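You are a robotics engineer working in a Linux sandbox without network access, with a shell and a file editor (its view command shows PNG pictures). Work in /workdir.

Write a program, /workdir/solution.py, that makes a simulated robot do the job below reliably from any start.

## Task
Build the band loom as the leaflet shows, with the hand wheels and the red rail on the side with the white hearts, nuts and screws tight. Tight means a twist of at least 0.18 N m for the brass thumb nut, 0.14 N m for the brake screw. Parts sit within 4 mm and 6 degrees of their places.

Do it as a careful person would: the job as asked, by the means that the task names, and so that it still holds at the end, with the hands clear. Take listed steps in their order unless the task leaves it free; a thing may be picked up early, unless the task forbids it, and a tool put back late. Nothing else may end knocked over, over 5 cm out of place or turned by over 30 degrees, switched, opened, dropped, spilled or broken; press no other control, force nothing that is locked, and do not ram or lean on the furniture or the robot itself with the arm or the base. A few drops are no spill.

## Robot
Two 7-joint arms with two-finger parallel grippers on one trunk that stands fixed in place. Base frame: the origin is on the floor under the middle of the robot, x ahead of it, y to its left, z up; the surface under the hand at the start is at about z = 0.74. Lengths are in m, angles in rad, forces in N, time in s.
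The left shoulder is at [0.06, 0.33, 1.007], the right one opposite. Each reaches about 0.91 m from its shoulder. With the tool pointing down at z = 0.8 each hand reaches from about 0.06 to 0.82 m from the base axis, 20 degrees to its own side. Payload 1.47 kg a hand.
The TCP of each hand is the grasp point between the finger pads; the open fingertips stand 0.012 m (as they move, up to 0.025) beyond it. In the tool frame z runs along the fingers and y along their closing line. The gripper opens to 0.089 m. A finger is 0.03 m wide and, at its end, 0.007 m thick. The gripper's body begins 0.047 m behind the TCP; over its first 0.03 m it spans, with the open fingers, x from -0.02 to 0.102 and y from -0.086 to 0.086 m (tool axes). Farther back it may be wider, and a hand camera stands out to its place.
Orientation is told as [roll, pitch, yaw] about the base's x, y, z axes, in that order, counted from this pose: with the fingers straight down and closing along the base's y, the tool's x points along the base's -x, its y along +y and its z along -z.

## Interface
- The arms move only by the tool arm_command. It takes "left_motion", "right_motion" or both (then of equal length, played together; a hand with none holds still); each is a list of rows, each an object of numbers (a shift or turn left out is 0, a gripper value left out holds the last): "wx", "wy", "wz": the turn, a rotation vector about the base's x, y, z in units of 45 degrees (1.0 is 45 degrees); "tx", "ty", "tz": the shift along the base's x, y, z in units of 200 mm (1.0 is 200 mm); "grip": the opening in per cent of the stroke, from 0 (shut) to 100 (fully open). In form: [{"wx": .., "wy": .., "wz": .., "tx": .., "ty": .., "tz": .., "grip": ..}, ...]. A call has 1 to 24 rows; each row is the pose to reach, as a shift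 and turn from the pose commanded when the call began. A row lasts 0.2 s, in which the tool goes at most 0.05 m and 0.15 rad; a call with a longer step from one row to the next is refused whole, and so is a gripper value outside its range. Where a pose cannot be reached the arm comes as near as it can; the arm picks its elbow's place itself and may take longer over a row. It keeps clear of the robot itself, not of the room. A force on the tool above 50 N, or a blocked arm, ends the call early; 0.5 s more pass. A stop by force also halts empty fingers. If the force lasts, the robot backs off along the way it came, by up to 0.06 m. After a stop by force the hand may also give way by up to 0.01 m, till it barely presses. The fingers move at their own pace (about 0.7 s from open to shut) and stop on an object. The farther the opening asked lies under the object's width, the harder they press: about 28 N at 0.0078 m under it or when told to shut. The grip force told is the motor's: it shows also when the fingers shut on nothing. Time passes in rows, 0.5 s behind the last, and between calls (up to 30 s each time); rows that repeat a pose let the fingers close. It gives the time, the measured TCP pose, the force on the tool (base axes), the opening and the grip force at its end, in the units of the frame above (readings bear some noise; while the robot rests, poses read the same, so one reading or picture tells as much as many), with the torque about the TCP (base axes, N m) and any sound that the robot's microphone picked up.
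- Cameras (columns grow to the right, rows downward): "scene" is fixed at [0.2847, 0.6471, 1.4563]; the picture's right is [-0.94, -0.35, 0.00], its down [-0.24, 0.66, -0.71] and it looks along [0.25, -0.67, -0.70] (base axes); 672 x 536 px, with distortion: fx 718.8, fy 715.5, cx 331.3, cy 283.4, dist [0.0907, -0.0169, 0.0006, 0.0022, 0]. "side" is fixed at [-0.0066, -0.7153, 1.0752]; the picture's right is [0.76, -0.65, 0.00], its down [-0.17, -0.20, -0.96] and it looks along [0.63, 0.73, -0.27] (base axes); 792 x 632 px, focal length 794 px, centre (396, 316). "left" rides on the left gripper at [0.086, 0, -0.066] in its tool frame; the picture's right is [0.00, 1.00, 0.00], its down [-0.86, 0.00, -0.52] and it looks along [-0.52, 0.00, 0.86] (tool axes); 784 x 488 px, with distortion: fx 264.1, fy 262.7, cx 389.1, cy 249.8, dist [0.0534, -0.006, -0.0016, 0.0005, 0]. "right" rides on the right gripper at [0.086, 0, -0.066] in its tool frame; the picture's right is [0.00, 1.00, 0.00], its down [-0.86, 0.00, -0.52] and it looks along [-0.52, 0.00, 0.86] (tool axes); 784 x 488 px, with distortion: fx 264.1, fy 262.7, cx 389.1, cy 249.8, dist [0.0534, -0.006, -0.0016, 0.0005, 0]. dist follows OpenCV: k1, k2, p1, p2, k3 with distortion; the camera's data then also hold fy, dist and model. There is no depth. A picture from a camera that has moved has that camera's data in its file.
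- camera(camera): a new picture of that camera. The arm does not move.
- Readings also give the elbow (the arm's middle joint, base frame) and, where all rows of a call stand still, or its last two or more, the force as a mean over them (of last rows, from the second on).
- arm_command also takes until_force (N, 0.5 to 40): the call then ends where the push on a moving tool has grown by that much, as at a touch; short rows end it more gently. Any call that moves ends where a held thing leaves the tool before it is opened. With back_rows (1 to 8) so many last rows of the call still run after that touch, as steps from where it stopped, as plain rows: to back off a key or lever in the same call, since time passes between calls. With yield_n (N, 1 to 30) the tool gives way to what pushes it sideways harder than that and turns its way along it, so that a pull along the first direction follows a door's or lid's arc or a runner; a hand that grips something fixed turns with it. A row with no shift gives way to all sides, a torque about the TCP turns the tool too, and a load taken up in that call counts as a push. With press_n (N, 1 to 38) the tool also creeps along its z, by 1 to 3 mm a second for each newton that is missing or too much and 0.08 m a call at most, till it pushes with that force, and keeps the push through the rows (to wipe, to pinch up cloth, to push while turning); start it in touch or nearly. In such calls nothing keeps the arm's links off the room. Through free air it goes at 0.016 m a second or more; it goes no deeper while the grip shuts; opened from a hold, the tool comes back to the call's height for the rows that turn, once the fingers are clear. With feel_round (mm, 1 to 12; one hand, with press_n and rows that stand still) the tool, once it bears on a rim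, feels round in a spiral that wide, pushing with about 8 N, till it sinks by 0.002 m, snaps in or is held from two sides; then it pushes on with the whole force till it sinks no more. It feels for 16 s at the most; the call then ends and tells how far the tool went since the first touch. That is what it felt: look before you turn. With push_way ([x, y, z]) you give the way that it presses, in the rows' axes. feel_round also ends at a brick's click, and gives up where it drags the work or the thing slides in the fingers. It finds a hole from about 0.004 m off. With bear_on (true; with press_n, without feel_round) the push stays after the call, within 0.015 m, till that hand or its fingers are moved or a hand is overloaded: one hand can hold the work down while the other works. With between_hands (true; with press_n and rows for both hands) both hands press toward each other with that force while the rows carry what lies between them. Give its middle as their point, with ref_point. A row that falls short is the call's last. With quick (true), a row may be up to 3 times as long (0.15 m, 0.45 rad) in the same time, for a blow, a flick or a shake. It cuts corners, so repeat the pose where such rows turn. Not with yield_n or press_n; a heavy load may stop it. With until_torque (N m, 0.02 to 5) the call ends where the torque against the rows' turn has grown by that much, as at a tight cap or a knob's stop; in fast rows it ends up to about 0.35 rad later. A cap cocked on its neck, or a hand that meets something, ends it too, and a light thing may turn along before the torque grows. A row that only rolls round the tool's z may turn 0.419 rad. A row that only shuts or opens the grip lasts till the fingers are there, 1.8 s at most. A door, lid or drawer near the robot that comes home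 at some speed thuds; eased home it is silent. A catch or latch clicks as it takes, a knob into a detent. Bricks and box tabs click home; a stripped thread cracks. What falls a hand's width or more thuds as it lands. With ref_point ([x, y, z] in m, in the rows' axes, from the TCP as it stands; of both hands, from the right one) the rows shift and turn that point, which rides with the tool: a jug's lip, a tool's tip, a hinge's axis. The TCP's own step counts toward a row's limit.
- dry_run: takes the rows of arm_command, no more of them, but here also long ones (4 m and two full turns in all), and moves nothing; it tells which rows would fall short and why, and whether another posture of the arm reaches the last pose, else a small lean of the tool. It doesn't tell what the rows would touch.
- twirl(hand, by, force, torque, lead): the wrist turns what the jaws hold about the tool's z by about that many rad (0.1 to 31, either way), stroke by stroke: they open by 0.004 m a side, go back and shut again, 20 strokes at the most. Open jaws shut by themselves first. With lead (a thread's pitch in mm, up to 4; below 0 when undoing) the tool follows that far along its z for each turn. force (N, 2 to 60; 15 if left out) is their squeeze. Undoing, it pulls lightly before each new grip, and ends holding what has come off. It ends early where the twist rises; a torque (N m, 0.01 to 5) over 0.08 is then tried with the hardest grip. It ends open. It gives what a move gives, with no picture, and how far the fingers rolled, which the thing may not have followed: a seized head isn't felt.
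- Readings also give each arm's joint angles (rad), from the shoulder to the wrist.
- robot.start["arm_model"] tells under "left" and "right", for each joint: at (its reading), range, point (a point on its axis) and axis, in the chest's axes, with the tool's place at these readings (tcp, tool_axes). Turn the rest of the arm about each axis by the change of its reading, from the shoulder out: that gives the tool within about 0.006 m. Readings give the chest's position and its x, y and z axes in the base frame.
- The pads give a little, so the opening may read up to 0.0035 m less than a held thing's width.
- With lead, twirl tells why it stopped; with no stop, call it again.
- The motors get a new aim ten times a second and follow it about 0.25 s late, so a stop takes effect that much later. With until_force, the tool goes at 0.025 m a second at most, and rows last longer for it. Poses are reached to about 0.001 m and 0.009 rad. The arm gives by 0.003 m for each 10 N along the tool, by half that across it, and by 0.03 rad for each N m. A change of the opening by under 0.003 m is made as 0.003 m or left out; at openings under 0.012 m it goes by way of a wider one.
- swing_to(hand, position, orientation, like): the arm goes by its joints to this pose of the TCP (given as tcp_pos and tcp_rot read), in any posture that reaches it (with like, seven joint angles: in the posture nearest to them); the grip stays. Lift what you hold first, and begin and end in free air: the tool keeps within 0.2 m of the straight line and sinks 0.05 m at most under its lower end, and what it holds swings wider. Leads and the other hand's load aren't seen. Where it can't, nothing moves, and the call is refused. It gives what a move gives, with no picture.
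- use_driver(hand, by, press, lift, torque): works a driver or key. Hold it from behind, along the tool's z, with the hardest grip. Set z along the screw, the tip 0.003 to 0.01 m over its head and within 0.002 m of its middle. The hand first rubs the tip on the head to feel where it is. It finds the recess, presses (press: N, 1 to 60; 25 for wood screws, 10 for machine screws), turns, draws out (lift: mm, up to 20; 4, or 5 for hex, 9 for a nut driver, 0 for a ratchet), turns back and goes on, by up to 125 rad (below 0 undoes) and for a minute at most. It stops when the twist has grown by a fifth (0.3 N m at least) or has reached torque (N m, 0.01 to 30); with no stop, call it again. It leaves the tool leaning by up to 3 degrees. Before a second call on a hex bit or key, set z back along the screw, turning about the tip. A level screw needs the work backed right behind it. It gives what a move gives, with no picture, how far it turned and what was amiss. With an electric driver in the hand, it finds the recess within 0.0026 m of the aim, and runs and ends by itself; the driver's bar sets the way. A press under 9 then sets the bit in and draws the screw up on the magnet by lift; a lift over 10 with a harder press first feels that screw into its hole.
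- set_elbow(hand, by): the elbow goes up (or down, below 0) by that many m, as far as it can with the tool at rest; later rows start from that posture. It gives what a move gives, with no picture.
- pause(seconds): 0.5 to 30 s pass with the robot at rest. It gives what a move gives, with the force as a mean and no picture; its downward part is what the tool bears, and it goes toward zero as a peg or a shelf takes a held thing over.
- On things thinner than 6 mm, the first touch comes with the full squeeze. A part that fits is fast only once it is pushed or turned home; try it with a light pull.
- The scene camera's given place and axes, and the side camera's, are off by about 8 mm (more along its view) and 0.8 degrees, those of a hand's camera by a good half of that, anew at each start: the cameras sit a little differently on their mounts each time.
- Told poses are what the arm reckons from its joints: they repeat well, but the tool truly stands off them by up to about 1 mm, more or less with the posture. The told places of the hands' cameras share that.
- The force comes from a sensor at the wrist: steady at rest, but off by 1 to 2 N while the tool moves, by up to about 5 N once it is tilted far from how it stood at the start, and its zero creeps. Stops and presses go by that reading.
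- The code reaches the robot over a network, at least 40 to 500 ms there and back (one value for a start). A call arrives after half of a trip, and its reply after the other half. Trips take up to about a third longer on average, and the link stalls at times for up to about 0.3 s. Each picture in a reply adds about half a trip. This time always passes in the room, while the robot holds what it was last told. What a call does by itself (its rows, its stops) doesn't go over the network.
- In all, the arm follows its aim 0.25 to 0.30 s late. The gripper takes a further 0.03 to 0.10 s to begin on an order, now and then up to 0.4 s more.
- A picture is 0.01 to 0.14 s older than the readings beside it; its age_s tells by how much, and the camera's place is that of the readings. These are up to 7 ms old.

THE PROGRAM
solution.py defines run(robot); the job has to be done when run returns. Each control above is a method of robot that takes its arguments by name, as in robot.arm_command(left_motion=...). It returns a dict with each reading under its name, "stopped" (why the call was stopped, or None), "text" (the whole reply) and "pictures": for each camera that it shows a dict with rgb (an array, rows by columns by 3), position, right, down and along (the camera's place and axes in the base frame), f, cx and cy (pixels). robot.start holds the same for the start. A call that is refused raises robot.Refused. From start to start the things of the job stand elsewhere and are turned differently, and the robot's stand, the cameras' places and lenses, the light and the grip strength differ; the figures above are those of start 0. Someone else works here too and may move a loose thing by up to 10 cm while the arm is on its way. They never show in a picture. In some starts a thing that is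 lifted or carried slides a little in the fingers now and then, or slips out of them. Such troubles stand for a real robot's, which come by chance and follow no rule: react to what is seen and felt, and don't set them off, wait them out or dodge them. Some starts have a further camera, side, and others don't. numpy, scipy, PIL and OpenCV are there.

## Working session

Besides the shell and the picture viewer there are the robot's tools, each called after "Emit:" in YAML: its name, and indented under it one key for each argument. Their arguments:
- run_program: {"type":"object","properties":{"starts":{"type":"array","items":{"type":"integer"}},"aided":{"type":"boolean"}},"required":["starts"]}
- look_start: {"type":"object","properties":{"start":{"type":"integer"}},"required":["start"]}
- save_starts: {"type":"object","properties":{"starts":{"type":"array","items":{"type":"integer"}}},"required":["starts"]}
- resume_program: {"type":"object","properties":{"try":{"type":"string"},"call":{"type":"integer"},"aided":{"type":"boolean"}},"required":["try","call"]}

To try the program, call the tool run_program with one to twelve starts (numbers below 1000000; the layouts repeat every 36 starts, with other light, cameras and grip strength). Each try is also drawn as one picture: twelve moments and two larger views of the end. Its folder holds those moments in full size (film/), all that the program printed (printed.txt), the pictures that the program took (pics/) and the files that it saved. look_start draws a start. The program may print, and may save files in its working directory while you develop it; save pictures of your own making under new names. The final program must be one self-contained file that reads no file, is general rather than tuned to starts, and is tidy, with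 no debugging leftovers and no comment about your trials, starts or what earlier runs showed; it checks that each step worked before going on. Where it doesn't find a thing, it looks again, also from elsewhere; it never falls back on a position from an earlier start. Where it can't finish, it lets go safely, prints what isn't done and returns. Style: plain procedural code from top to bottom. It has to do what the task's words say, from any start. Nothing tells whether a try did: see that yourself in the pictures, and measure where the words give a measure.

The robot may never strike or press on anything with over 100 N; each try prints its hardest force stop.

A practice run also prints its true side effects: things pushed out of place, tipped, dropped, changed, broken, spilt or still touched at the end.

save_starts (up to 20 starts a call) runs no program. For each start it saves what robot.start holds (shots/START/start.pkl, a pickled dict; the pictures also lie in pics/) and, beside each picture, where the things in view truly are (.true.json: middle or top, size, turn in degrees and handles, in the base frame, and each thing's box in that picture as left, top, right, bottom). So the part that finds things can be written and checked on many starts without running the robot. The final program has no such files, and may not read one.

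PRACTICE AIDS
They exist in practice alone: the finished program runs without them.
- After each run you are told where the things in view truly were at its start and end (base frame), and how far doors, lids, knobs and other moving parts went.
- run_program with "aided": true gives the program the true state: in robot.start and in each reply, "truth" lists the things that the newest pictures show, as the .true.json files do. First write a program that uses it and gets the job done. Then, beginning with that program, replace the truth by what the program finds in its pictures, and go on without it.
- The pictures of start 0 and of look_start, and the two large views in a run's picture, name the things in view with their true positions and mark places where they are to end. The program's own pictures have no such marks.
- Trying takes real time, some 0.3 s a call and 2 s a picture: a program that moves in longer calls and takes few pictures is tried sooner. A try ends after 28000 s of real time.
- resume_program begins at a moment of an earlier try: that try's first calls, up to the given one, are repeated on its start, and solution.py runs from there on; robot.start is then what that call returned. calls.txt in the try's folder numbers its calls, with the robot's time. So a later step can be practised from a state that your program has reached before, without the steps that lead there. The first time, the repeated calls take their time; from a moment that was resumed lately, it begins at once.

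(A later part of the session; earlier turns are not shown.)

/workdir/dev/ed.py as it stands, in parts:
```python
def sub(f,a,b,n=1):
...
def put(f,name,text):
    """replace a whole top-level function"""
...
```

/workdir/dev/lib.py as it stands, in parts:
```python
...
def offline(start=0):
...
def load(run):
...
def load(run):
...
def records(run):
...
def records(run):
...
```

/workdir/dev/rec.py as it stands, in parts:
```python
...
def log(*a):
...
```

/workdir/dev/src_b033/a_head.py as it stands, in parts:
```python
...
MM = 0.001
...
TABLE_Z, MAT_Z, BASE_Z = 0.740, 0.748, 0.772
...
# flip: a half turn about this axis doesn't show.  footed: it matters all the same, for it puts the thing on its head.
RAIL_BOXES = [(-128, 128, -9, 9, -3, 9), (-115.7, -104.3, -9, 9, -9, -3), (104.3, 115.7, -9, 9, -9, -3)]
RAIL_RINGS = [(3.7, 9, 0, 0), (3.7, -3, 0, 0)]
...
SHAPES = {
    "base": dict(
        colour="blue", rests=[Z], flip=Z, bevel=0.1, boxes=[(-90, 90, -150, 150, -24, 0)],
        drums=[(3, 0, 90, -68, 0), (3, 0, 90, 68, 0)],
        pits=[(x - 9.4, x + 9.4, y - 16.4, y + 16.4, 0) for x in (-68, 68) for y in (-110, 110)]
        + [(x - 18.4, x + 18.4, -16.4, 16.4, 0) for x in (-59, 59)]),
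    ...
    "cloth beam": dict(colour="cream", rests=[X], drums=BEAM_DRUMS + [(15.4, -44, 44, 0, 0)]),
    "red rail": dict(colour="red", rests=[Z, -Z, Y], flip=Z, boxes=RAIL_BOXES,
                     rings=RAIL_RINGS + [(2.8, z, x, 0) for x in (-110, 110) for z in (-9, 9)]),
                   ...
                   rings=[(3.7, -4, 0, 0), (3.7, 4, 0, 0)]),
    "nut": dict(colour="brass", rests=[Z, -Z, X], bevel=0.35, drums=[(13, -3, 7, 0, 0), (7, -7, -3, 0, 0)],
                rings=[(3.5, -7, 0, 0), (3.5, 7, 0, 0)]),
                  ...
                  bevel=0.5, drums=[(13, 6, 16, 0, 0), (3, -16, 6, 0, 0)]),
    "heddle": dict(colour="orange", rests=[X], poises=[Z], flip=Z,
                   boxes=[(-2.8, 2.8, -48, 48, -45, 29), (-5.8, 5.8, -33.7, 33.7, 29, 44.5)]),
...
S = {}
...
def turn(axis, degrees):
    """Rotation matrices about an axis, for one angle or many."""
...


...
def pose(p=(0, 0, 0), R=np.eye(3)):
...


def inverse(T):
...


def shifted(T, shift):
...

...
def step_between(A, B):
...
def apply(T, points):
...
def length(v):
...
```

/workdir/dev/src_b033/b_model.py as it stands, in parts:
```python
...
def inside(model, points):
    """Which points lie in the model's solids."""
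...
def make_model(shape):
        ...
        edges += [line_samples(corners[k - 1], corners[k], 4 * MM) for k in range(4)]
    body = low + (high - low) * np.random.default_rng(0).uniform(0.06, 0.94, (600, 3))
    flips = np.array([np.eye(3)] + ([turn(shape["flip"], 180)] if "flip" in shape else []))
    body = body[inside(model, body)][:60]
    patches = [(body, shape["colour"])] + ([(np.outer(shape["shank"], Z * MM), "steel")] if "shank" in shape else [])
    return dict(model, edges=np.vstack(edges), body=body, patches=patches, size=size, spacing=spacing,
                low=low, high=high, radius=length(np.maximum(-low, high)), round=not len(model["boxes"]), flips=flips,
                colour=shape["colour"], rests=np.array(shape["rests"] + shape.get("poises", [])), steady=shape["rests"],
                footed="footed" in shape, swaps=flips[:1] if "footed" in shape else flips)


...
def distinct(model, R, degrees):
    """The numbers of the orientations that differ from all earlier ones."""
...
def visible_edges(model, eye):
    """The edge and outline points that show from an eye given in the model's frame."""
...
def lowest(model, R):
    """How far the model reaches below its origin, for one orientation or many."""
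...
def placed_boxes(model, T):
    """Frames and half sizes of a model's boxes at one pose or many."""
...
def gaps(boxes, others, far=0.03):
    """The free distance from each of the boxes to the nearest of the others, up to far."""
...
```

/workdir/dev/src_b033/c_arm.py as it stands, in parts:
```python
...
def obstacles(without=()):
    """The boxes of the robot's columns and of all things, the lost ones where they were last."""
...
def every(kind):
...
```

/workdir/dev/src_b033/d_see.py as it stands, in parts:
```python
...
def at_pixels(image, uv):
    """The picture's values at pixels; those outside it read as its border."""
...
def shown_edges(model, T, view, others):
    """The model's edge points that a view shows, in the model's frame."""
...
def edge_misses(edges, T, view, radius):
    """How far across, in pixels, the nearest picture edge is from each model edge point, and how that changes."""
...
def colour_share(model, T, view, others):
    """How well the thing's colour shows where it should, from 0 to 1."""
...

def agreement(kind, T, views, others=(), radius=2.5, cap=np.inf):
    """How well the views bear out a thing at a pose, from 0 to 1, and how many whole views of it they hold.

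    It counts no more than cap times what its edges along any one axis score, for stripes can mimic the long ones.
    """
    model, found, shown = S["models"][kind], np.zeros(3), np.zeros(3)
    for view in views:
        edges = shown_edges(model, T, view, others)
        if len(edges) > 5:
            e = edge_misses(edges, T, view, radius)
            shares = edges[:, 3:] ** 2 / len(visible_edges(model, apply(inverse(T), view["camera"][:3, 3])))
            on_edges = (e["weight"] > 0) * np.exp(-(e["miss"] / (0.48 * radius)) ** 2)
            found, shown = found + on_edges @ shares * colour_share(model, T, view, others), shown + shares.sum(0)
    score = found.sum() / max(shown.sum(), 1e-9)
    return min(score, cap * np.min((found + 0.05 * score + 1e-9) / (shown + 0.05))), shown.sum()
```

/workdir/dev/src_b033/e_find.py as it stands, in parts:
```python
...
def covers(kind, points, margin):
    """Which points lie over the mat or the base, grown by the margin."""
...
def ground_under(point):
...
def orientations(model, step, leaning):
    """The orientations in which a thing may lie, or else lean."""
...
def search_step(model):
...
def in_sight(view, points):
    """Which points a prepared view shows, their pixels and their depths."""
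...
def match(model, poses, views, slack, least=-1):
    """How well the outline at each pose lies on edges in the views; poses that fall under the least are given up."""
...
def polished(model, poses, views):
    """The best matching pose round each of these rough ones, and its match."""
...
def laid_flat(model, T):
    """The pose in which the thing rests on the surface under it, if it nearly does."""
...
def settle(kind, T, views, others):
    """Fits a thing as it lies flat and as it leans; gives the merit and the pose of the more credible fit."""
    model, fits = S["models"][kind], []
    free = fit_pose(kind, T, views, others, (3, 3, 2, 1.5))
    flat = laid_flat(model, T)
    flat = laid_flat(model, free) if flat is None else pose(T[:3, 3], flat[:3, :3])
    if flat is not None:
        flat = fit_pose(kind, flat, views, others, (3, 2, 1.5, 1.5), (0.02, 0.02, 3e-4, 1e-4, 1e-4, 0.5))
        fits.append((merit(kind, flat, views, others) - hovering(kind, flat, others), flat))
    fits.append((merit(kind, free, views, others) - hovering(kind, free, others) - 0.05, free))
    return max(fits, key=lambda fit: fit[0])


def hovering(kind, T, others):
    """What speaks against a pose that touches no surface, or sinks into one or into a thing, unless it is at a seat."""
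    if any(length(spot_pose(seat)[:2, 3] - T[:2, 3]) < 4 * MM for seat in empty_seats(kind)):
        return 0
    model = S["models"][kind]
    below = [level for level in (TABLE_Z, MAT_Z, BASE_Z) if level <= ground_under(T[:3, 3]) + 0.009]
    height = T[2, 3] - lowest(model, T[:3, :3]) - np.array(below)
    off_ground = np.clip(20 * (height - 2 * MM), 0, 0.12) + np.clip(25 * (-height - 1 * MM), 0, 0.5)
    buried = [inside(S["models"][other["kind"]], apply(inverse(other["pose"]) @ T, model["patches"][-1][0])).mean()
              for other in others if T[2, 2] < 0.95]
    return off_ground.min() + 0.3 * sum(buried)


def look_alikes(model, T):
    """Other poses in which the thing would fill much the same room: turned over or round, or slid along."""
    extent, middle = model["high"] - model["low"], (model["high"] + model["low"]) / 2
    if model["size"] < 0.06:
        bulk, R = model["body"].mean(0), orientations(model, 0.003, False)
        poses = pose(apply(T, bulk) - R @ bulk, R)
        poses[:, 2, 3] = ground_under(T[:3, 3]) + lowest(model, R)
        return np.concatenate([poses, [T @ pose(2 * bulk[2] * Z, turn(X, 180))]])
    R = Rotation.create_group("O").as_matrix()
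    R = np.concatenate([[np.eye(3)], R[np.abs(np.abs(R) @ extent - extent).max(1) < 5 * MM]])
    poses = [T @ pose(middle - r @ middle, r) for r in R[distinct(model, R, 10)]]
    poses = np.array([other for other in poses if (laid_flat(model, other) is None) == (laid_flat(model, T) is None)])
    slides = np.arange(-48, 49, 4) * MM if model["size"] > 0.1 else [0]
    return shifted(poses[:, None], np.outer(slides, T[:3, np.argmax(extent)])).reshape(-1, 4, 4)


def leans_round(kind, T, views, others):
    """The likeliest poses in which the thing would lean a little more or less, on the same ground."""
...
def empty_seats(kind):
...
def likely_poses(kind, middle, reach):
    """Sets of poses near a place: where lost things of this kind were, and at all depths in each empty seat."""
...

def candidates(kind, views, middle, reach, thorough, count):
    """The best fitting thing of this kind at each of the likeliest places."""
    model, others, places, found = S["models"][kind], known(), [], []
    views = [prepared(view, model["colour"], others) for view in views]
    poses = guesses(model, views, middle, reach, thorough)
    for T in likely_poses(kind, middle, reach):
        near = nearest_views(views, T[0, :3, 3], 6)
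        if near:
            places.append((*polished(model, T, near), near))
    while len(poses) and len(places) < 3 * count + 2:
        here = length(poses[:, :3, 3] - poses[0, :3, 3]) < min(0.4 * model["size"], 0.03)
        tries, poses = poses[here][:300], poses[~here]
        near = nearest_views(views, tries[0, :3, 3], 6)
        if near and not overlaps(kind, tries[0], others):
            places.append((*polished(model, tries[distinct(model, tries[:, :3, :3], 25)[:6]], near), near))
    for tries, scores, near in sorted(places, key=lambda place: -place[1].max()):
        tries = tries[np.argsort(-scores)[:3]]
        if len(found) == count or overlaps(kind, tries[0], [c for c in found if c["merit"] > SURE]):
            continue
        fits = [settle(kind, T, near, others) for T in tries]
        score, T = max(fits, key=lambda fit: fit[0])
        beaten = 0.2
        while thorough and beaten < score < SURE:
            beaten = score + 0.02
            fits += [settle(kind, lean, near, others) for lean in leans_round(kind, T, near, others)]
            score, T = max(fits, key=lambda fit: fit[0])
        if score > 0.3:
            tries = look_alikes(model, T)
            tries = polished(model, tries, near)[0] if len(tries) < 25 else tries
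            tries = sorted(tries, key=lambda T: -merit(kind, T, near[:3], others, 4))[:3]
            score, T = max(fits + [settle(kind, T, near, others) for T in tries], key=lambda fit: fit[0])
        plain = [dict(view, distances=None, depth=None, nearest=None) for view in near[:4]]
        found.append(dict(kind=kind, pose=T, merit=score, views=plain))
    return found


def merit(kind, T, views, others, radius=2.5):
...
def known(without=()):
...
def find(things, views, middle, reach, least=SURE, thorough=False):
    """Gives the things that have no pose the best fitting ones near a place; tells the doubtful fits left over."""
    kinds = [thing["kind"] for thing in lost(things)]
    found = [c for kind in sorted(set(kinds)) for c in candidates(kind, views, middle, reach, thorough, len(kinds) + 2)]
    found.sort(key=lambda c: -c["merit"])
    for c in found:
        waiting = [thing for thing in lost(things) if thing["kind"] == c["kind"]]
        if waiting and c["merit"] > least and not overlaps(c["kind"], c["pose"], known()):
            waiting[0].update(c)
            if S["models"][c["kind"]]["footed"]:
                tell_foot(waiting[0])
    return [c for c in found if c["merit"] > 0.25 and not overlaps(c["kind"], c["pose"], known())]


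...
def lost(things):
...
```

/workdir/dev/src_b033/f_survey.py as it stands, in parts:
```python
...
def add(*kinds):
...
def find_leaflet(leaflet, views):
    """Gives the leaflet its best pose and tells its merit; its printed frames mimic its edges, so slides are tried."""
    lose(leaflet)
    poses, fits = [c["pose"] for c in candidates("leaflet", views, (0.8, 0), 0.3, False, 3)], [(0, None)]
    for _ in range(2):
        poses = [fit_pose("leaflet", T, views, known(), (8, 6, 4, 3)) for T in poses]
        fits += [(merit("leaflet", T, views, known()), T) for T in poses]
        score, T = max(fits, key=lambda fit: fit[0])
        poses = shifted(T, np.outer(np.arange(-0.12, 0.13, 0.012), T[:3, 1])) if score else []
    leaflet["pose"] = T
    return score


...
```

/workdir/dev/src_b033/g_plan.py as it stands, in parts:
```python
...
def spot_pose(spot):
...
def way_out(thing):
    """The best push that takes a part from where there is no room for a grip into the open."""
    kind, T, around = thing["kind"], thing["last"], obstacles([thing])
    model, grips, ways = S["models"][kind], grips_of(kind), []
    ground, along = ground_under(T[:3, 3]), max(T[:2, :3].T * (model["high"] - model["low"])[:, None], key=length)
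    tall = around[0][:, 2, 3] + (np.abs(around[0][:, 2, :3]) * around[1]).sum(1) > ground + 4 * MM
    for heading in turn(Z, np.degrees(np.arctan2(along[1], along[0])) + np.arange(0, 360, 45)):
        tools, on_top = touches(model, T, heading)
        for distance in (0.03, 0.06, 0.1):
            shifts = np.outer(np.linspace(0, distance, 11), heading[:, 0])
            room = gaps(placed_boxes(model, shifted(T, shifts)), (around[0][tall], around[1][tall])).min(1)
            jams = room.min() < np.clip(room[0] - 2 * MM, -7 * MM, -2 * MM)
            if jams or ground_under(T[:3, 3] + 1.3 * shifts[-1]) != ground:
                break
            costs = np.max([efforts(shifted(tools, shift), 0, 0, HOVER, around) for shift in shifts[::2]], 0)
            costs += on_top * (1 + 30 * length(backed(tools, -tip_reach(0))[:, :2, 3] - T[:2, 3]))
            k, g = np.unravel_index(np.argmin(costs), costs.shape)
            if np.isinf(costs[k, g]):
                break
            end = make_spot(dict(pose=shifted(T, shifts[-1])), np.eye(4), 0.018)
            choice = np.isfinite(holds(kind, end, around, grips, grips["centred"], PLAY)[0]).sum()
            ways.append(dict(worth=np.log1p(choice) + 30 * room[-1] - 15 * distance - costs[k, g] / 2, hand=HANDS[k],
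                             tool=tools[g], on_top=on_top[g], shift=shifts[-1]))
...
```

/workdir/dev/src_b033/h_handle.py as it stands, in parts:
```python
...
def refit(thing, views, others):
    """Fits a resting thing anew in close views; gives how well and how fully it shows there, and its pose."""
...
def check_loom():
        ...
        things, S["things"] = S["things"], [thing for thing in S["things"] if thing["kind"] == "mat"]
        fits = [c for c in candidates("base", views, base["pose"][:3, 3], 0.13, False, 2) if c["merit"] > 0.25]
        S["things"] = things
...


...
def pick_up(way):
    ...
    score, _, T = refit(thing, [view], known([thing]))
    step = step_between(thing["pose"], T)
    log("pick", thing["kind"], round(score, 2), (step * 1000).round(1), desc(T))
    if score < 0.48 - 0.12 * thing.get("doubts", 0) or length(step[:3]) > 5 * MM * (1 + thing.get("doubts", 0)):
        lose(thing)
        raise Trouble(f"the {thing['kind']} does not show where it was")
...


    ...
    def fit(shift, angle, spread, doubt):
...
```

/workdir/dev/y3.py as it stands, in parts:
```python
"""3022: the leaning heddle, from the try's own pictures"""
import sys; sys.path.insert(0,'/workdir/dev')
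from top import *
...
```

```bash
cd /workdir; cat > /tmp/e1.py <<'EOF'
import sys; sys.path.insert(0,'/workdir/dev')
from ed import *
put('src/e_find.py','grounds','''
def grounded(points, margin):
    """The points set down on each surface that may bear a thing there."""
    points = points * [1, 1, 0]
    off_base = ~covers("base", points, -margin)
    return np.vstack([points[off_base & ~covers("mat", points, -margin)] + TABLE_Z * Z,
                      points[off_base & covers("mat", points, margin)] + MAT_Z * Z,
                      points[covers("base", points, margin)] + BASE_Z * Z])


def lattice(low, high, step):
    """The whole multiples of a step that lie in a box."""
    ranges = [np.arange(np.ceil(a / step), b / step + 1e-6) for a, b in zip(low, high)]
    return step * np.stack(np.meshgrid(*ranges), -1).reshape(-1, 3)


def tops_of(boxes):
    """The middles of the tops of the boxes' upright hulls, and the hulls' half sizes."""
    halves = (np.abs(boxes[0][:, :3, :3]) @ boxes[1][..., None])[..., 0]
    return boxes[0][:, :3, 3] + halves * Z, halves


def perches(model, low, high, step):
    """Grid points in a box at which a thing may lie on others or hang from them."""
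    boxes, margin = obstacles(lost(S["things"])), max(model["radius"] - 0.012, 0.004)
    points = [lattice(np.maximum(top - half * [1, 1, 0] - margin, low),
                      np.minimum(top + half * [1, 1, 0] + [margin, margin, min(model["radius"], 0.045)], high), step)
              for top, half, size in zip(*tops_of(boxes), boxes[1]) if np.median(size) < 0.05]
    return np.unique(np.vstack(points), axis=0)
''')
put('src/e_find.py','guesses','''
def guesses(model, views, middle, reach, effort):
    """Poses on a grid round a place at which the model may be, the likeliest first.

    By the effort, it lies flat (0), may also lean (1), or rests on other things (2).
    """
    step, thickness = search_step(model), np.sort(model["high"] - model["low"])[1]
    low, high = np.r_[np.subtract(middle[:2], reach) - step / 2, 0], np.r_[np.add(middle[:2], reach) + step / 2, 0]
    flat, leaning, points = orientations(model, step, False), orientations(model, step, True), lattice(low, high, step)
    ground = grounded(points, min(model["size"] / 3, 0.03)) if every("mat") else points + MAT_Z * Z
    choices = [(ground, flat)]
    if effort == 2:
        choices = [(perches(model, low + 0.76 * Z, high + 0.91 * Z, step), np.concatenate([flat, leaning]))]
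    elif effort == 1:
        choices.append((ground, leaning))
    elif model["size"] < 0.05:
        choices.append((ground[covers("mat", ground, 0.02) & ~covers("mat", ground, -0.01)], leaning))
    poses, scores = np.zeros((0, 4, 4)), np.zeros(0)
    for points, R in choices:
        heights = np.round(lowest(model, R), 3) * (effort < 2)
        for height in np.unique(heights):
            seeds, votes = points + height * Z, np.zeros((2, len(points)))
            for view in views:
                shown, uv, depth = in_sight(view, seeds)
                near = at_pixels(view["nearest"], uv)
                votes += [shown, shown & (near < 255) & (near * depth / view["f"] / 4 < thickness / 2 + step)]
            seeds = seeds[(votes[1] >= min(len(views), 2)) & (votes[1] >= 0.5 * votes[0])]
            for some in np.array_split(seeds, len(seeds) * np.sum(heights == height) // 40000 + 1):
                fresh = pose(some[:, None], R[heights == height]).reshape(-1, 4, 4)
                fresh = fresh[fresh[:, 2, 3] - np.tile(lowest(model, R[heights == height]), len(some)) > TABLE_Z - step]
                poses, scores = np.concatenate([poses, fresh]), np.r_[scores, match(model, fresh, views, step, 0.35)]
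                best = np.argsort(-scores)[:min(np.count_nonzero(scores), 20000)]
                poses, scores = poses[best], scores[best]
    return poses
''')
put('src/e_find.py','hovering','''
def hovering(kind, T, others):
    """What speaks against a pose that rests on nothing, or sinks into a surface or a thing, unless it is at a seat."""
    if any(length(spot_pose(seat)[:2, 3] - T[:2, 3]) < 4 * MM for seat in empty_seats(kind)):
        return 0
    model = S["models"][kind]
    levels = grounded(apply(T, model["edges"][:, :3]), 4 * MM)[:, 2] if every("mat") else np.array([TABLE_Z, MAT_Z])
    height = T[2, 3] - lowest(model, T[:3, :3]) - levels
    here, lower = gaps(placed_boxes(model, shifted(T, np.outer([0, -4 * MM], Z))), obstacles(lost(S["things"]))).min(1)
    most = 0.03 if lower < min(here - 2 * MM, 0) else 0.12
    off_ground = np.clip(20 * (height - 2 * MM), 0, most) + np.clip(25 * (-height - 1 * MM), 0, 0.5)
    buried = [inside(S["models"][other["kind"]], apply(inverse(other["pose"]) @ T, model["patches"][-1][0])).mean()
              for other in others if T[2, 2] < 0.95]
    return off_ground.min() + 0.3 * sum(buried)
''')
put('src/e_find.py','look_alikes','''
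def look_alikes(model, T):
    """Other poses in which the thing would fill much the same room: turned over or round, in rows slid along."""
    extent, middle = model["high"] - model["low"], (model["high"] + model["low"]) / 2
    if model["size"] < 0.06:
        bulk, R = model["body"].mean(0), orientations(model, 0.003, False)
        poses, level, ground = pose(apply(T, bulk) - R @ bulk, R), T[2, 3] - lowest(model, T[:3, :3]), ground_under(T[:3, 3])
        poses[:, 2, 3] = (level if level > ground + 0.012 else ground) + lowest(model, R)
        return np.concatenate([poses, [T @ pose(2 * bulk[2] * Z, turn(X, 180))]])[:, None]
    R = Rotation.create_group("O").as_matrix()
    R = np.concatenate([[np.eye(3)], R[np.abs(np.abs(R) @ extent - extent).max(1) < 5 * MM]])
    pivots = [middle, max(model["hulls"], key=lambda box: np.prod(box[1] - box[0])).mean(0)]
    poses = np.unique([T @ pose(p - r @ p, r) for r in R[distinct(model, R, 10)] for p in pivots], axis=0)
    poses = np.array([other for other in poses if (laid_flat(model, other) is None) == (laid_flat(model, T) is None)])
    slides = np.arange(-48, 49, 4) * MM if model["size"] > 0.1 else [0]
    return shifted(poses[:, None], np.outer(slides, T[:3, np.argmax(extent)]))
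''')
sub('src/e_find.py','def candidates(kind, views, middle, reach, thorough, count):','def candidates(kind, views, middle, reach, effort, count):')
sub('src/e_find.py','''    poses = guesses(model, views, middle, reach, thorough)
    for T in likely_poses(kind, middle, reach):''','''    poses = guesses(model, views, middle, reach, effort)
    for T in likely_poses(kind, middle, reach) * (effort < 2):''')
sub('src/e_find.py','while thorough and beaten','while effort and beaten')
sub('src/e_find.py','''            tries = look_alikes(model, T)
            tries = polished(model, tries, near)[0] if len(tries) < 25 else tries
            tries = sorted(tries, key=lambda T: -merit(kind, T, near[:3], others, 4))[:3]
            score, T = max(fits + [settle(kind, T, near, others) for T in tries], key=lambda fit: fit[0])
''','''            rows = look_alikes(model, T)
            rows = polished(model, rows[:, 0], near)[0][:, None] if rows.size < 25 * T.size else rows
            rough = [max(((merit(kind, T, near[:3], others, 4), T) for T in row), key=lambda fit: fit[0]) for row in rows]
            fits += [settle(kind, T, near, others) for _, T in sorted(rough, key=lambda fit: -fit[0])[:3]]
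            score, T = max(fits, key=lambda fit: fit[0])
''')
sub('src/e_find.py','''    found = [c for kind in sorted(set(kinds)) for c in candidates(kind, views, middle, reach, thorough, len(kinds) + 2)]
''','''    efforts = [0] if not thorough else [1, 2] if S["seats"] else [1]
    found = [c for kind, effort in itertools.product(sorted(set(kinds)), efforts)
             for c in candidates(kind, views, middle, reach, effort, len(kinds) + 2)]
''')
sub('src/e_find.py','efforts = [0]','passes = [0]'); sub('src/e_find.py','sorted(set(kinds)), efforts)','sorted(set(kinds)), passes)')
sub('src/f_survey.py','0.3, False, 3)','0.3, 0, 3)'); sub('src/h_handle.py','0.13, False, 2)','0.13, 0, 2)')
sub('src/g_plan.py','tall = around[0][:, 2, 3] + (np.abs(around[0][:, 2, :3]) * around[1]).sum(1) > ground + 4 * MM','tall = tops_of(around)[0][:, 2] > ground + 4 * MM')
sub('src/a_head.py','"heddle": dict(colour="orange", rests=[X], poises=[Z], flip=Z,','"heddle": dict(colour="orange", rests=[0.9992 * X + 0.04 * Z], poises=[Z], flip=Z,')
EOF
python3 /tmp/e1.py; cd dev; export OMP_NUM_THREADS=1 OPENBLAS_NUM_THREADS=1; time (python3 z9.py 0 > /tmp/f0.txt 2>&1 & python3 z9.py 1 > /tmp/f1.txt 2>&1; wait); sort /tmp/f0.txt /tmp/f1.txt | cut -c1-170
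```

```text
4000_188 grooved post | d=0.6 [475.9, 257.1, 782.6] yaw 126.3 tilt 0.0 m=0.82 | true ([0.476, 0.257, 0.782], 127.0, 0) 2s
4000_336 nut | BAD d=760.2 [491.2, -89.8, 785.7] yaw 90.6 tilt 133.0 m=0.61 | true ([0.103, 0.049, 0.147], 76.0, 180) 19s
4000_713 heddle | d=0.4 [508.7, -360.1, 770.9] yaw -117.3 tilt 89.6 m=0.66 | true ([0.509, -0.36, 0.771], 120.0, 90) 13s
4000_730 heddle | d=1.1 [472.5, -289.6, 752.3] yaw 100.8 tilt 87.7 m=0.64 | true ([0.473, -0.289, 0.753], -79.0, 88) 8s
4003_335 red rail | BAD d=5.4 [518.8, 27.6, 830.6] yaw 93.6 tilt 1.7 m=0.56 | true ([0.518, 0.028, 0.836], 94.0, 179) 12s
4009_1315 heddle | d=0.8 [462.6, -304.2, 804.5] yaw 89.8 tilt 11.5 m=0.65 | true ([0.462, -0.304, 0.804], -90.0, 11) 4s
4009_1331 heddle | d=0.7 [410.0, 79.4, 816.6] yaw 89.8 tilt 0.0 m=0.62 | true ([0.41, 0.08, 0.817], -90.0, 0) 3s
4009_150 grooved post | d=0.2 [416.1, 86.8, 788.0] yaw 80.9 tilt 90.0 m=0.80 | true ([0.416, 0.087, 0.788], -10.0, 90) 2s
4009_297 washer | d=0.8 [336.2, 126.5, 839.5] yaw 1.4 tilt 0.0 m=0.71 | true ([0.336, 0.127, 0.84], -162.0, 0) 11s
4009_878 screw | d=None [343.7, -16.3, 849.5] yaw 68.2 tilt 90.0 m=0.65 | true None 18s
4012_211 grooved post | d=1.3 [585.7, 118.1, 777.1] yaw -41.6 tilt 68.4 m=0.77 | true ([0.587, 0.118, 0.777], -41.0, 68) 3s
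4012_355 red rail | d=0.5 [468.5, -79.1, 757.0] yaw -89.6 tilt 0.0 m=0.78 | true ([0.469, -0.079, 0.757], -90.0, 0) 6s
4012_531 screw | d=None [553.2, -163.3, 785.4] yaw -97.8 tilt 90.0 m=0.54 | true None 20s
4012_732 heddle | d=1.0 [652.8, -378.4, 775.7] yaw 178.7 tilt 90.4 m=0.64 | true ([0.653, -0.379, 0.775], -180.0, 90) 6s
4015_133 notched post | d=0.6 [758.5, 476.3, 774.1] yaw -86.4 tilt 0.0 m=0.71 | true ([0.759, 0.476, 0.774], 93.0, 0) 7s
4015_291 blue rail | d=0.6 [592.1, 63.6, 802.1] yaw 171.8 tilt 23.6 m=0.71 | true ([0.592, 0.063, 0.802], 172.0, 24) 12s
4018_123 notched post | d=1.2 [771.9, 21.8, 749.0] yaw 85.8 tilt 90.0 m=0.76 | true ([0.772, 0.023, 0.749], 86.0, 90) 2s
4018_212 warp beam | d=8.1 [564.0, 104.2, 791.9] yaw -87.8 tilt 90.0 m=0.70 | true ([0.556, 0.105, 0.792], -88.0, 90) 4s
4018_253 cloth beam | d=7.2 [571.0, -143.4, 766.3] yaw -13.8 tilt 92.2 m=0.59 | true ([0.564, -0.143, 0.765], 90.0, 88) 3s
4018_286 red rail | d=1.1 [416.8, 3.9, 757.1] yaw -98.6 tilt 180.0 m=0.69 | true ([0.417, 0.005, 0.757], -99.0, 180) 4s
4018_370 blue rail | d=1.4 [667.8, 28.1, 758.0] yaw -88.8 tilt 90.0 m=0.58 | true ([0.668, 0.029, 0.757], -89.0, 90) 6s
4018_626 screw | d=1.5 [411.2, 81.9, 764.9] yaw -175.0 tilt 180.0 m=0.72 | true ([0.411, 0.083, 0.764], -135.0, 180) 3s
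4018_678 heddle | d=1.5 [607.8, -354.8, 796.2] yaw 89.9 tilt 0.0 m=0.60 | true ([0.609, -0.354, 0.796], -90.0, 0) 2s
4018_694 heddle | d=1.8 [638.1, -218.8, 782.0] yaw -89.6 tilt 42.7 m=0.64 | true ([0.638, -0.217, 0.782], -90.0, 43) 10s
4018_711 heddle | d=0.8 [594.8, -217.7, 773.8] yaw -176.3 tilt 107.0 m=0.58 | true ([0.595, -0.217, 0.774], 7.0, 106) 9s
4021_257 cloth beam | d=7.3 [561.3, -129.9, 809.9] yaw 89.3 tilt 90.0 m=0.68 | true ([0.554, -0.13, 0.81], -91.0, 90) 7s
4021_332 washer | d=0.9 [596.3, 200.8, 751.8] yaw -114.3 tilt 180.0 m=0.77 | true ([0.596, 0.2, 0.752], -128.0, 0) 1s
4021_426 washer | d=0.6 [489.2, -4.5, 840.2] yaw 1.4 tilt 180.0 m=0.63 | true ([0.489, -0.005, 0.84], -129.0, 0) 19s
4021_760 nut | d=0.9 [453.9, 161.9, 755.0] yaw 119.6 tilt 0.0 m=0.61 | true ([0.454, 0.161, 0.755], 141.0, 0) 1s
4021_780 nut | BAD d=5.0 [535.5, 66.9, 784.0] yaw 170.0 tilt 90.0 m=0.45 | true ([0.536, 0.062, 0.785], -12.0, 90) 5s
4021_847 screw | d=1.7 [537.4, -327.2, 757.7] yaw -8.2 tilt 61.8 m=0.65 | true ([0.536, -0.328, 0.757], -65.0, 61) 3s
4021_908 heddle | d=1.6 [560.1, -18.0, 845.9] yaw 101.6 tilt 45.1 m=0.66 | true ([0.561, -0.019, 0.845], -79.0, 45) 49s
4024_237 red rail | d=1.1 [412.9, -39.8, 756.9] yaw -87.5 tilt 179.1 m=0.66 | true ([0.414, -0.04, 0.757], 92.0, 180) 4s
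4024_440 screw | d=None [462.2, -306.0, 761.0] yaw 70.9 tilt 90.0 m=0.56 | true None 5s
4024_487 screw | d=None [398.7, 132.1, 761.1] yaw -124.4 tilt 90.0 m=0.58 | true None 3s
4024_559 heddle | d=1.3 [594.8, -195.9, 769.2] yaw -79.1 tilt 69.9 m=0.68 | true ([0.595, -0.196, 0.768], -80.0, 71) 19s
4024_63 notched post | d=0.8 [767.3, 101.0, 749.4] yaw 176.4 tilt 90.0 m=0.68 | true ([0.768, 0.101, 0.749], -3.0, 90) 2s
4027_147 grooved post | d=0.4 [512.1, -61.8, 879.3] yaw 105.6 tilt 26.7 m=0.71 | true ([0.512, -0.062, 0.879], 106.0, 27) 2s
4031_406 washer | d=1.0 [516.1, 171.6, 751.6] yaw 3.6 tilt 180.0 m=0.81 | true ([0.517, 0.172, 0.752], 39.0, 0) 1s
4031_577 heddle | d=1.1 [568.3, -167.0, 791.4] yaw -90.2 tilt 19.9 m=0.53 | true ([0.568, -0.166, 0.791], -90.0, 19) 6s
4031_601 heddle | d=1.5 [503.8, -34.4, 834.8] yaw 91.0 tilt 50.4 m=0.68 | true ([0.505, -0.034, 0.834], -89.0, 51) 30s
real	3m39.185s
user	5m51.829s
sys	0m10.022s
```

```bash
cd /workdir; cat > dev/z10.py <<'EOF'
"""evidence for a part against its turned-over twin, on recorded close views"""
from top import *
offline()
def evidence(kind,T,view,others,base=0.4):
    model=S['models'][kind]; edges=shown_edges(model,T,view,others)
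    if len(edges)<6: return 0
    e=edge_misses(edges,T,view,2.5)
    return ((e['weight']>0)*np.exp(-(e['miss']/1.2)**2)-base).sum()
TW={'red rail':6,'blue rail':6,'nut':4}
rows=[]
for run in sys.argv[2:]:
    for i,r in enumerate(records(run)):
        if i<21: continue
        cam=r['tool']
        close=[t for t in r['things'] if t['kind'] in TW and t['pose'] is not None and length(t['pose'][:3,3]-cam[:3,3])<(0.1 if 'rail' in t['kind'] else 0.085) and not r['held']]
        if not close: continue
        v=at(r)
        for t in close:
            k=t['kind']; others=known([t]); sc,cnt,T=refit(t,[v],others)
            if sc<0.4: continue
            a=evidence(k,T,v,others); b=evidence(k,T@pose(TW[k]*MM*Z,turn(X,180)),v,others)
            tr=[q for q in r['truth'] or [] if NAMES.get(q['name'],q['name'])==k and length(np.array(q['centre'])-T[:3,3])<0.012]
            tilt=np.degrees(np.arccos(np.clip(T[2,2],-1,1)))
            rows.append((k,run,i,round(sc,2),round(a-b,1),round(tilt),tr[0]['tilt'] if tr else None,round(T[2,3]*1000)))
pickle.dump(rows,open(sys.argv[1],'wb'))
EOF
cd dev; R=$(for r in $(ls ../runs | grep -E '^0(2[0-9]|3[0-3])_start'); do [ -f ../runs/$r/rec.bin ] && echo $r; done); echo $R | wc -w; export OMP_NUM_THREADS=1 OPENBLAS_NUM_THREADS=1; A=$(echo "$R" | awk 'NR%2'); B=$(echo "$R" | awk 'NR%2==0'); time (python3 z10.py /tmp/ta.pkl $A & python3 z10.py /tmp/tb.pkl $B; wait); python3 - <<'EOF'
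import pickle,numpy as np
rows=pickle.load(open('/tmp/ta.pkl','rb'))+pickle.load(open('/tmp/tb.pkl','rb'))
for k in('red rail','blue rail','nut'):
  for name,f in(('low',lambda r:r[7]<815),('seat',lambda r:r[7]>=815)):
    r=sorted([r for r in rows if r[0]==k and f(r)],key=lambda r:r[4]); print(k,name,len(r),np.percentile([x[4] for x in r],[0,5,25,50,100]))
    for x in r[:6]: print('   ',*x[1:])
EOF
```

```text
29
red rail low 30 [-0.8    0.025  5.075  8.9   23.   ]
    033_start4024 64 0.85 -0.8 180 180 758
    033_start4024 62 0.84 -0.2 180 180 757
    025_start251 51 0.79 0.3 0 0 757
    033_start4018 66 0.89 3.1 0 0 757
    033_start4018 76 0.89 3.3 135 136 789
    025_start248 59 0.83 4.4 0 0 757
red rail seat 46 [-1.2    0.975  9.375 11.25  24.4  ]
    033_start4031 117 0.87 -1.2 0 0 827
    033_start4012 172 0.76 -0.7 0 0 827
    025_start241 50 0.75 0.9 0 0 827
    033_start4012 112 0.73 1.2 0 0 827
    033_start4021 400 0.76 1.9 0 0 827
    025_start251 53 0.76 2.5 0 0 827
blue rail low 30 [-10.4   -2.34   3.6    4.25  14.2 ]
    033_start4018 119 0.73 -10.4 90 90 757
    033_start4018 121 0.76 -6.3 45 135 785
    025_start223 70 0.96 2.5 0 0 757
    025_start247 70 0.9 2.7 7 0 757
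    033_start4012 78 0.98 2.9 0 0 757
    025_start244 73 0.95 3.2 0 0 757
blue rail seat 37 [-1.6   2.52  3.3   5.3  15.9 ]
    033_start4018 127 0.82 -1.6 0 180 827
    025_start244 75 0.86 2.2 0 0 827
    033_start4012 80 0.8 2.6 0 0 827
    025_start221 59 0.69 2.6 0 0 827
    025_start241 57 0.83 2.9 0 0 827
    025_start250 53 0.82 3.0 0 0 827
nut low 54 [ 0.3    2.65   9.675 12.65  20.   ]
    024_start187 57 0.76 0.3 90 90 761
    024_start187 21 0.54 0.8 90 90 761
    024_start187 33 0.64 2.0 90 90 762
    024_start187 51 0.65 3.0 180 180 755
    024_start187 45 0.59 4.8 90 90 761
    025_start221 71 0.71 5.1 44 38 751
nut seat 73 [ 6.6   8.14 10.2  13.6  17.4 ]
    033_start4031 117 0.66 6.6 0 0 857
    025_start221 68 0.71 7.3 0 0 857
    033_start4031 78 0.64 7.6 0 0 856
    025_start221 73 0.68 7.9 0 0 856
    025_start239 76 0.66 8.3 0 0 857
    025_start251 70 0.65 8.6 0 0 856
real	0m14.342s
user	0m18.444s
sys	0m3.586s
```

```bash
cd /workdir; cat > /tmp/e2.py <<'EOF'
import sys; sys.path.insert(0,'/workdir/dev')
from ed import *
put('src/d_see.py','agreement','''
def edge_scores(model, T, view, others, radius=2.5):
    """The model's edge points that a view shows, and how well each lies on an edge of the picture, from 0 to 1."""
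    edges = shown_edges(model, T, view, others)
    if len(edges) < 6:
        return edges[:0], np.zeros(0)
    e = edge_misses(edges, T, view, radius)
    return edges, (e["weight"] > 0) * np.exp(-(e["miss"] / (0.48 * radius)) ** 2)


def agreement(kind, T, views, others=(), radius=2.5, cap=np.inf):
    """How well the views bear out a thing at a pose, from 0 to 1, and how many whole views of it they hold.

    It counts no more than cap times what its edges along any one axis score, for stripes can mimic the long ones.
    """
    model, found, shown = S["models"][kind], np.zeros(3), np.zeros(3)
    for view in views:
        edges, scores = edge_scores(model, T, view, others, radius)
        if len(edges):
            shares = edges[:, 3:] ** 2 / len(visible_edges(model, apply(inverse(T), view["camera"][:3, 3])))
            found, shown = found + scores @ shares * colour_share(model, T, view, others), shown + shares.sum(0)
    score = found.sum() / max(shown.sum(), 1e-9)
    return min(score, cap * np.min((found + 0.05 * score + 1e-9) / (shown + 0.05))), shown.sum()


def twin_gain(kind, T, views, others):
    """By how many edge points the views bear out a part's twin pose better than this one."""
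    model = S["models"][kind]
    here, twin = (sum((edge_scores(model, U, view, others)[1] - 0.4).sum() for view in views)
                  for U in (T, T @ model["twin"]))
    return twin - here
''')
sub('src/b_model.py','''footed="footed" in shape, swaps''','''twin=pose(2 * shape["twin"] * MM * Z, turn(X, 180)) if "twin" in shape else np.eye(4),
                footed="footed" in shape, swaps''')
sub('src/a_head.py','RAIL_BOXES = [','# twin: turned over about the x axis at this height, it differs in small details only.\nRAIL_BOXES = [')
sub('src/a_head.py','flip=Z, boxes=RAIL_BOXES','flip=Z, twin=3, boxes=RAIL_BOXES',0)
sub('src/a_head.py','rests=[Z, -Z, X], bevel=0.35,','rests=[Z, -Z, X], twin=2, bevel=0.35,')
sub('src/e_find.py','''        if score > 0.3:
            rows = look_alikes(model, T)
            rows = polished(model, rows[:, 0], near)[0][:, None] if rows.size < 25 * T.size else rows
            rough = [max(((merit(kind, T, near[:3], others, 4), T) for T in row), key=lambda fit: fit[0]) for row in rows]
            fits += [settle(kind, T, near, others) for _, T in sorted(rough, key=lambda fit: -fit[0])[:3]]
            score, T = max(fits, key=lambda fit: fit[0])
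''','''        if score > 0.3:
            score, T = best_alike(kind, (score, T), near, others)
''')
put('src/e_find.py','look_alikes','''
def look_alikes(model, T):
    """Other poses in which the thing would fill much the same room: turned over or round, in rows slid along."""
    extent, middle = model["high"] - model["low"], (model["high"] + model["low"]) / 2
    if model["size"] < 0.06:
        bulk, R = model["body"].mean(0), orientations(model, 0.003, False)
        level, ground = T[2, 3] - lowest(model, T[:3, :3]), ground_under(T[:3, 3])
        poses = pose(apply(T, bulk) - R @ bulk, R)
        poses[:, 2, 3] = (level if level > ground + 0.012 else ground) + lowest(model, R)
        return np.concatenate([poses, [T @ pose(2 * bulk[2] * Z, turn(X, 180))]])[:, None]
    R = Rotation.create_group("O").as_matrix()
    R = np.concatenate([[np.eye(3)], R[np.abs(np.abs(R) @ extent - extent).max(1) < 5 * MM]])
    poses = [T @ pose(middle - r @ middle, r) for r in R[distinct(model, R, 10)]]
    poses = np.array([other for other in poses if (laid_flat(model, other) is None) == (laid_flat(model, T) is None)])
    slides = np.arange(-48, 49, 4) * MM if model["size"] > 0.1 else [0]
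    return shifted(poses[:, None], np.outer(slides, T[:3, np.argmax(extent)]))


def best_alike(kind, fit, views, others):
    """The merit and the pose of the most credible one among a fit, its look-alikes and its twin."""
    model = S["models"][kind]
    rows = look_alikes(model, fit[1])
    if rows.shape[1] == 1 and len(rows) < 25:
        rows = polished(model, rows[:, 0], views)[0][:, None]
    rough = np.array([[merit(kind, T, views[:3], others, 4) for T in row] for row in rows])
    tries = [rows[k, rough[k].argmax()] for k in np.argsort(-rough.max(1))[:3]]
    score, T = max([fit] + [settle(kind, T, views, others) for T in tries], key=lambda fit: fit[0])
    if "twin" in SHAPES[kind]:
        twin = settle(kind, T @ model["twin"], views, others)
        if twin[0] + 0.01 * twin_gain(kind, T, views, others) > score:
            return max(twin[0], score - 0.03), twin[1]
    return score, T
''')
sub('src/h_handle.py','''    if score < 0.48 - 0.12 * thing.get("doubts", 0) or length(step[:3]) > 5 * MM * (1 + thing.get("doubts", 0)):
''','''    if (score < 0.48 - 0.12 * doubts or length(step[:3]) > 5 * MM * (1 + doubts)
            or twin_gain(thing["kind"], T, [view], known([thing])) > 4 * (1 + doubts)):
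''')
sub('src/h_handle.py','''    step = step_between(thing["pose"], T)
    log("pick"''','''    step, doubts = step_between(thing["pose"], T), thing.get("doubts", 0)
    log("pick"''')
EOF
python3 /tmp/e2.py; cd dev; export OMP_NUM_THREADS=1 OPENBLAS_NUM_THREADS=1; time (python3 z9.py 4003_335 4018_286 4018_370 4021_780 4024_237 4012_355 4021_760 4015_291 | cut -c1-170)
```

```text
4003_335 red rail | d=1.1 [518.7, 27.5, 836.6] yaw 93.6 tilt 178.5 m=0.55 | true ([0.518, 0.028, 0.836], 94.0, 179) 12s
4012_355 red rail | d=0.5 [468.5, -79.1, 757.0] yaw -89.6 tilt 0.0 m=0.78 | true ([0.469, -0.079, 0.757], -90.0, 0) 5s
4015_291 blue rail | d=0.6 [592.1, 63.6, 802.1] yaw 171.8 tilt 23.6 m=0.71 | true ([0.592, 0.063, 0.802], 172.0, 24) 11s
4018_286 red rail | d=1.1 [416.8, 3.9, 757.1] yaw -98.6 tilt 180.0 m=0.69 | true ([0.417, 0.005, 0.757], -99.0, 180) 3s
4018_370 blue rail | d=1.4 [667.8, 28.1, 758.0] yaw -88.8 tilt 90.0 m=0.58 | true ([0.668, 0.029, 0.757], -89.0, 90) 5s
4021_760 nut | d=0.9 [453.9, 161.9, 755.0] yaw 119.6 tilt 0.0 m=0.61 | true ([0.454, 0.161, 0.755], 141.0, 0) 1s
4021_780 nut | d=1.7 [534.9, 62.8, 784.0] yaw 169.2 tilt 90.0 m=0.43 | true ([0.536, 0.062, 0.785], -12.0, 90) 6s
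4024_237 red rail | d=1.1 [412.9, -39.8, 756.9] yaw -87.5 tilt 179.1 m=0.66 | true ([0.414, -0.04, 0.757], 92.0, 180) 3s
real	0m50.763s
user	0m50.068s
sys	0m1.160s
```

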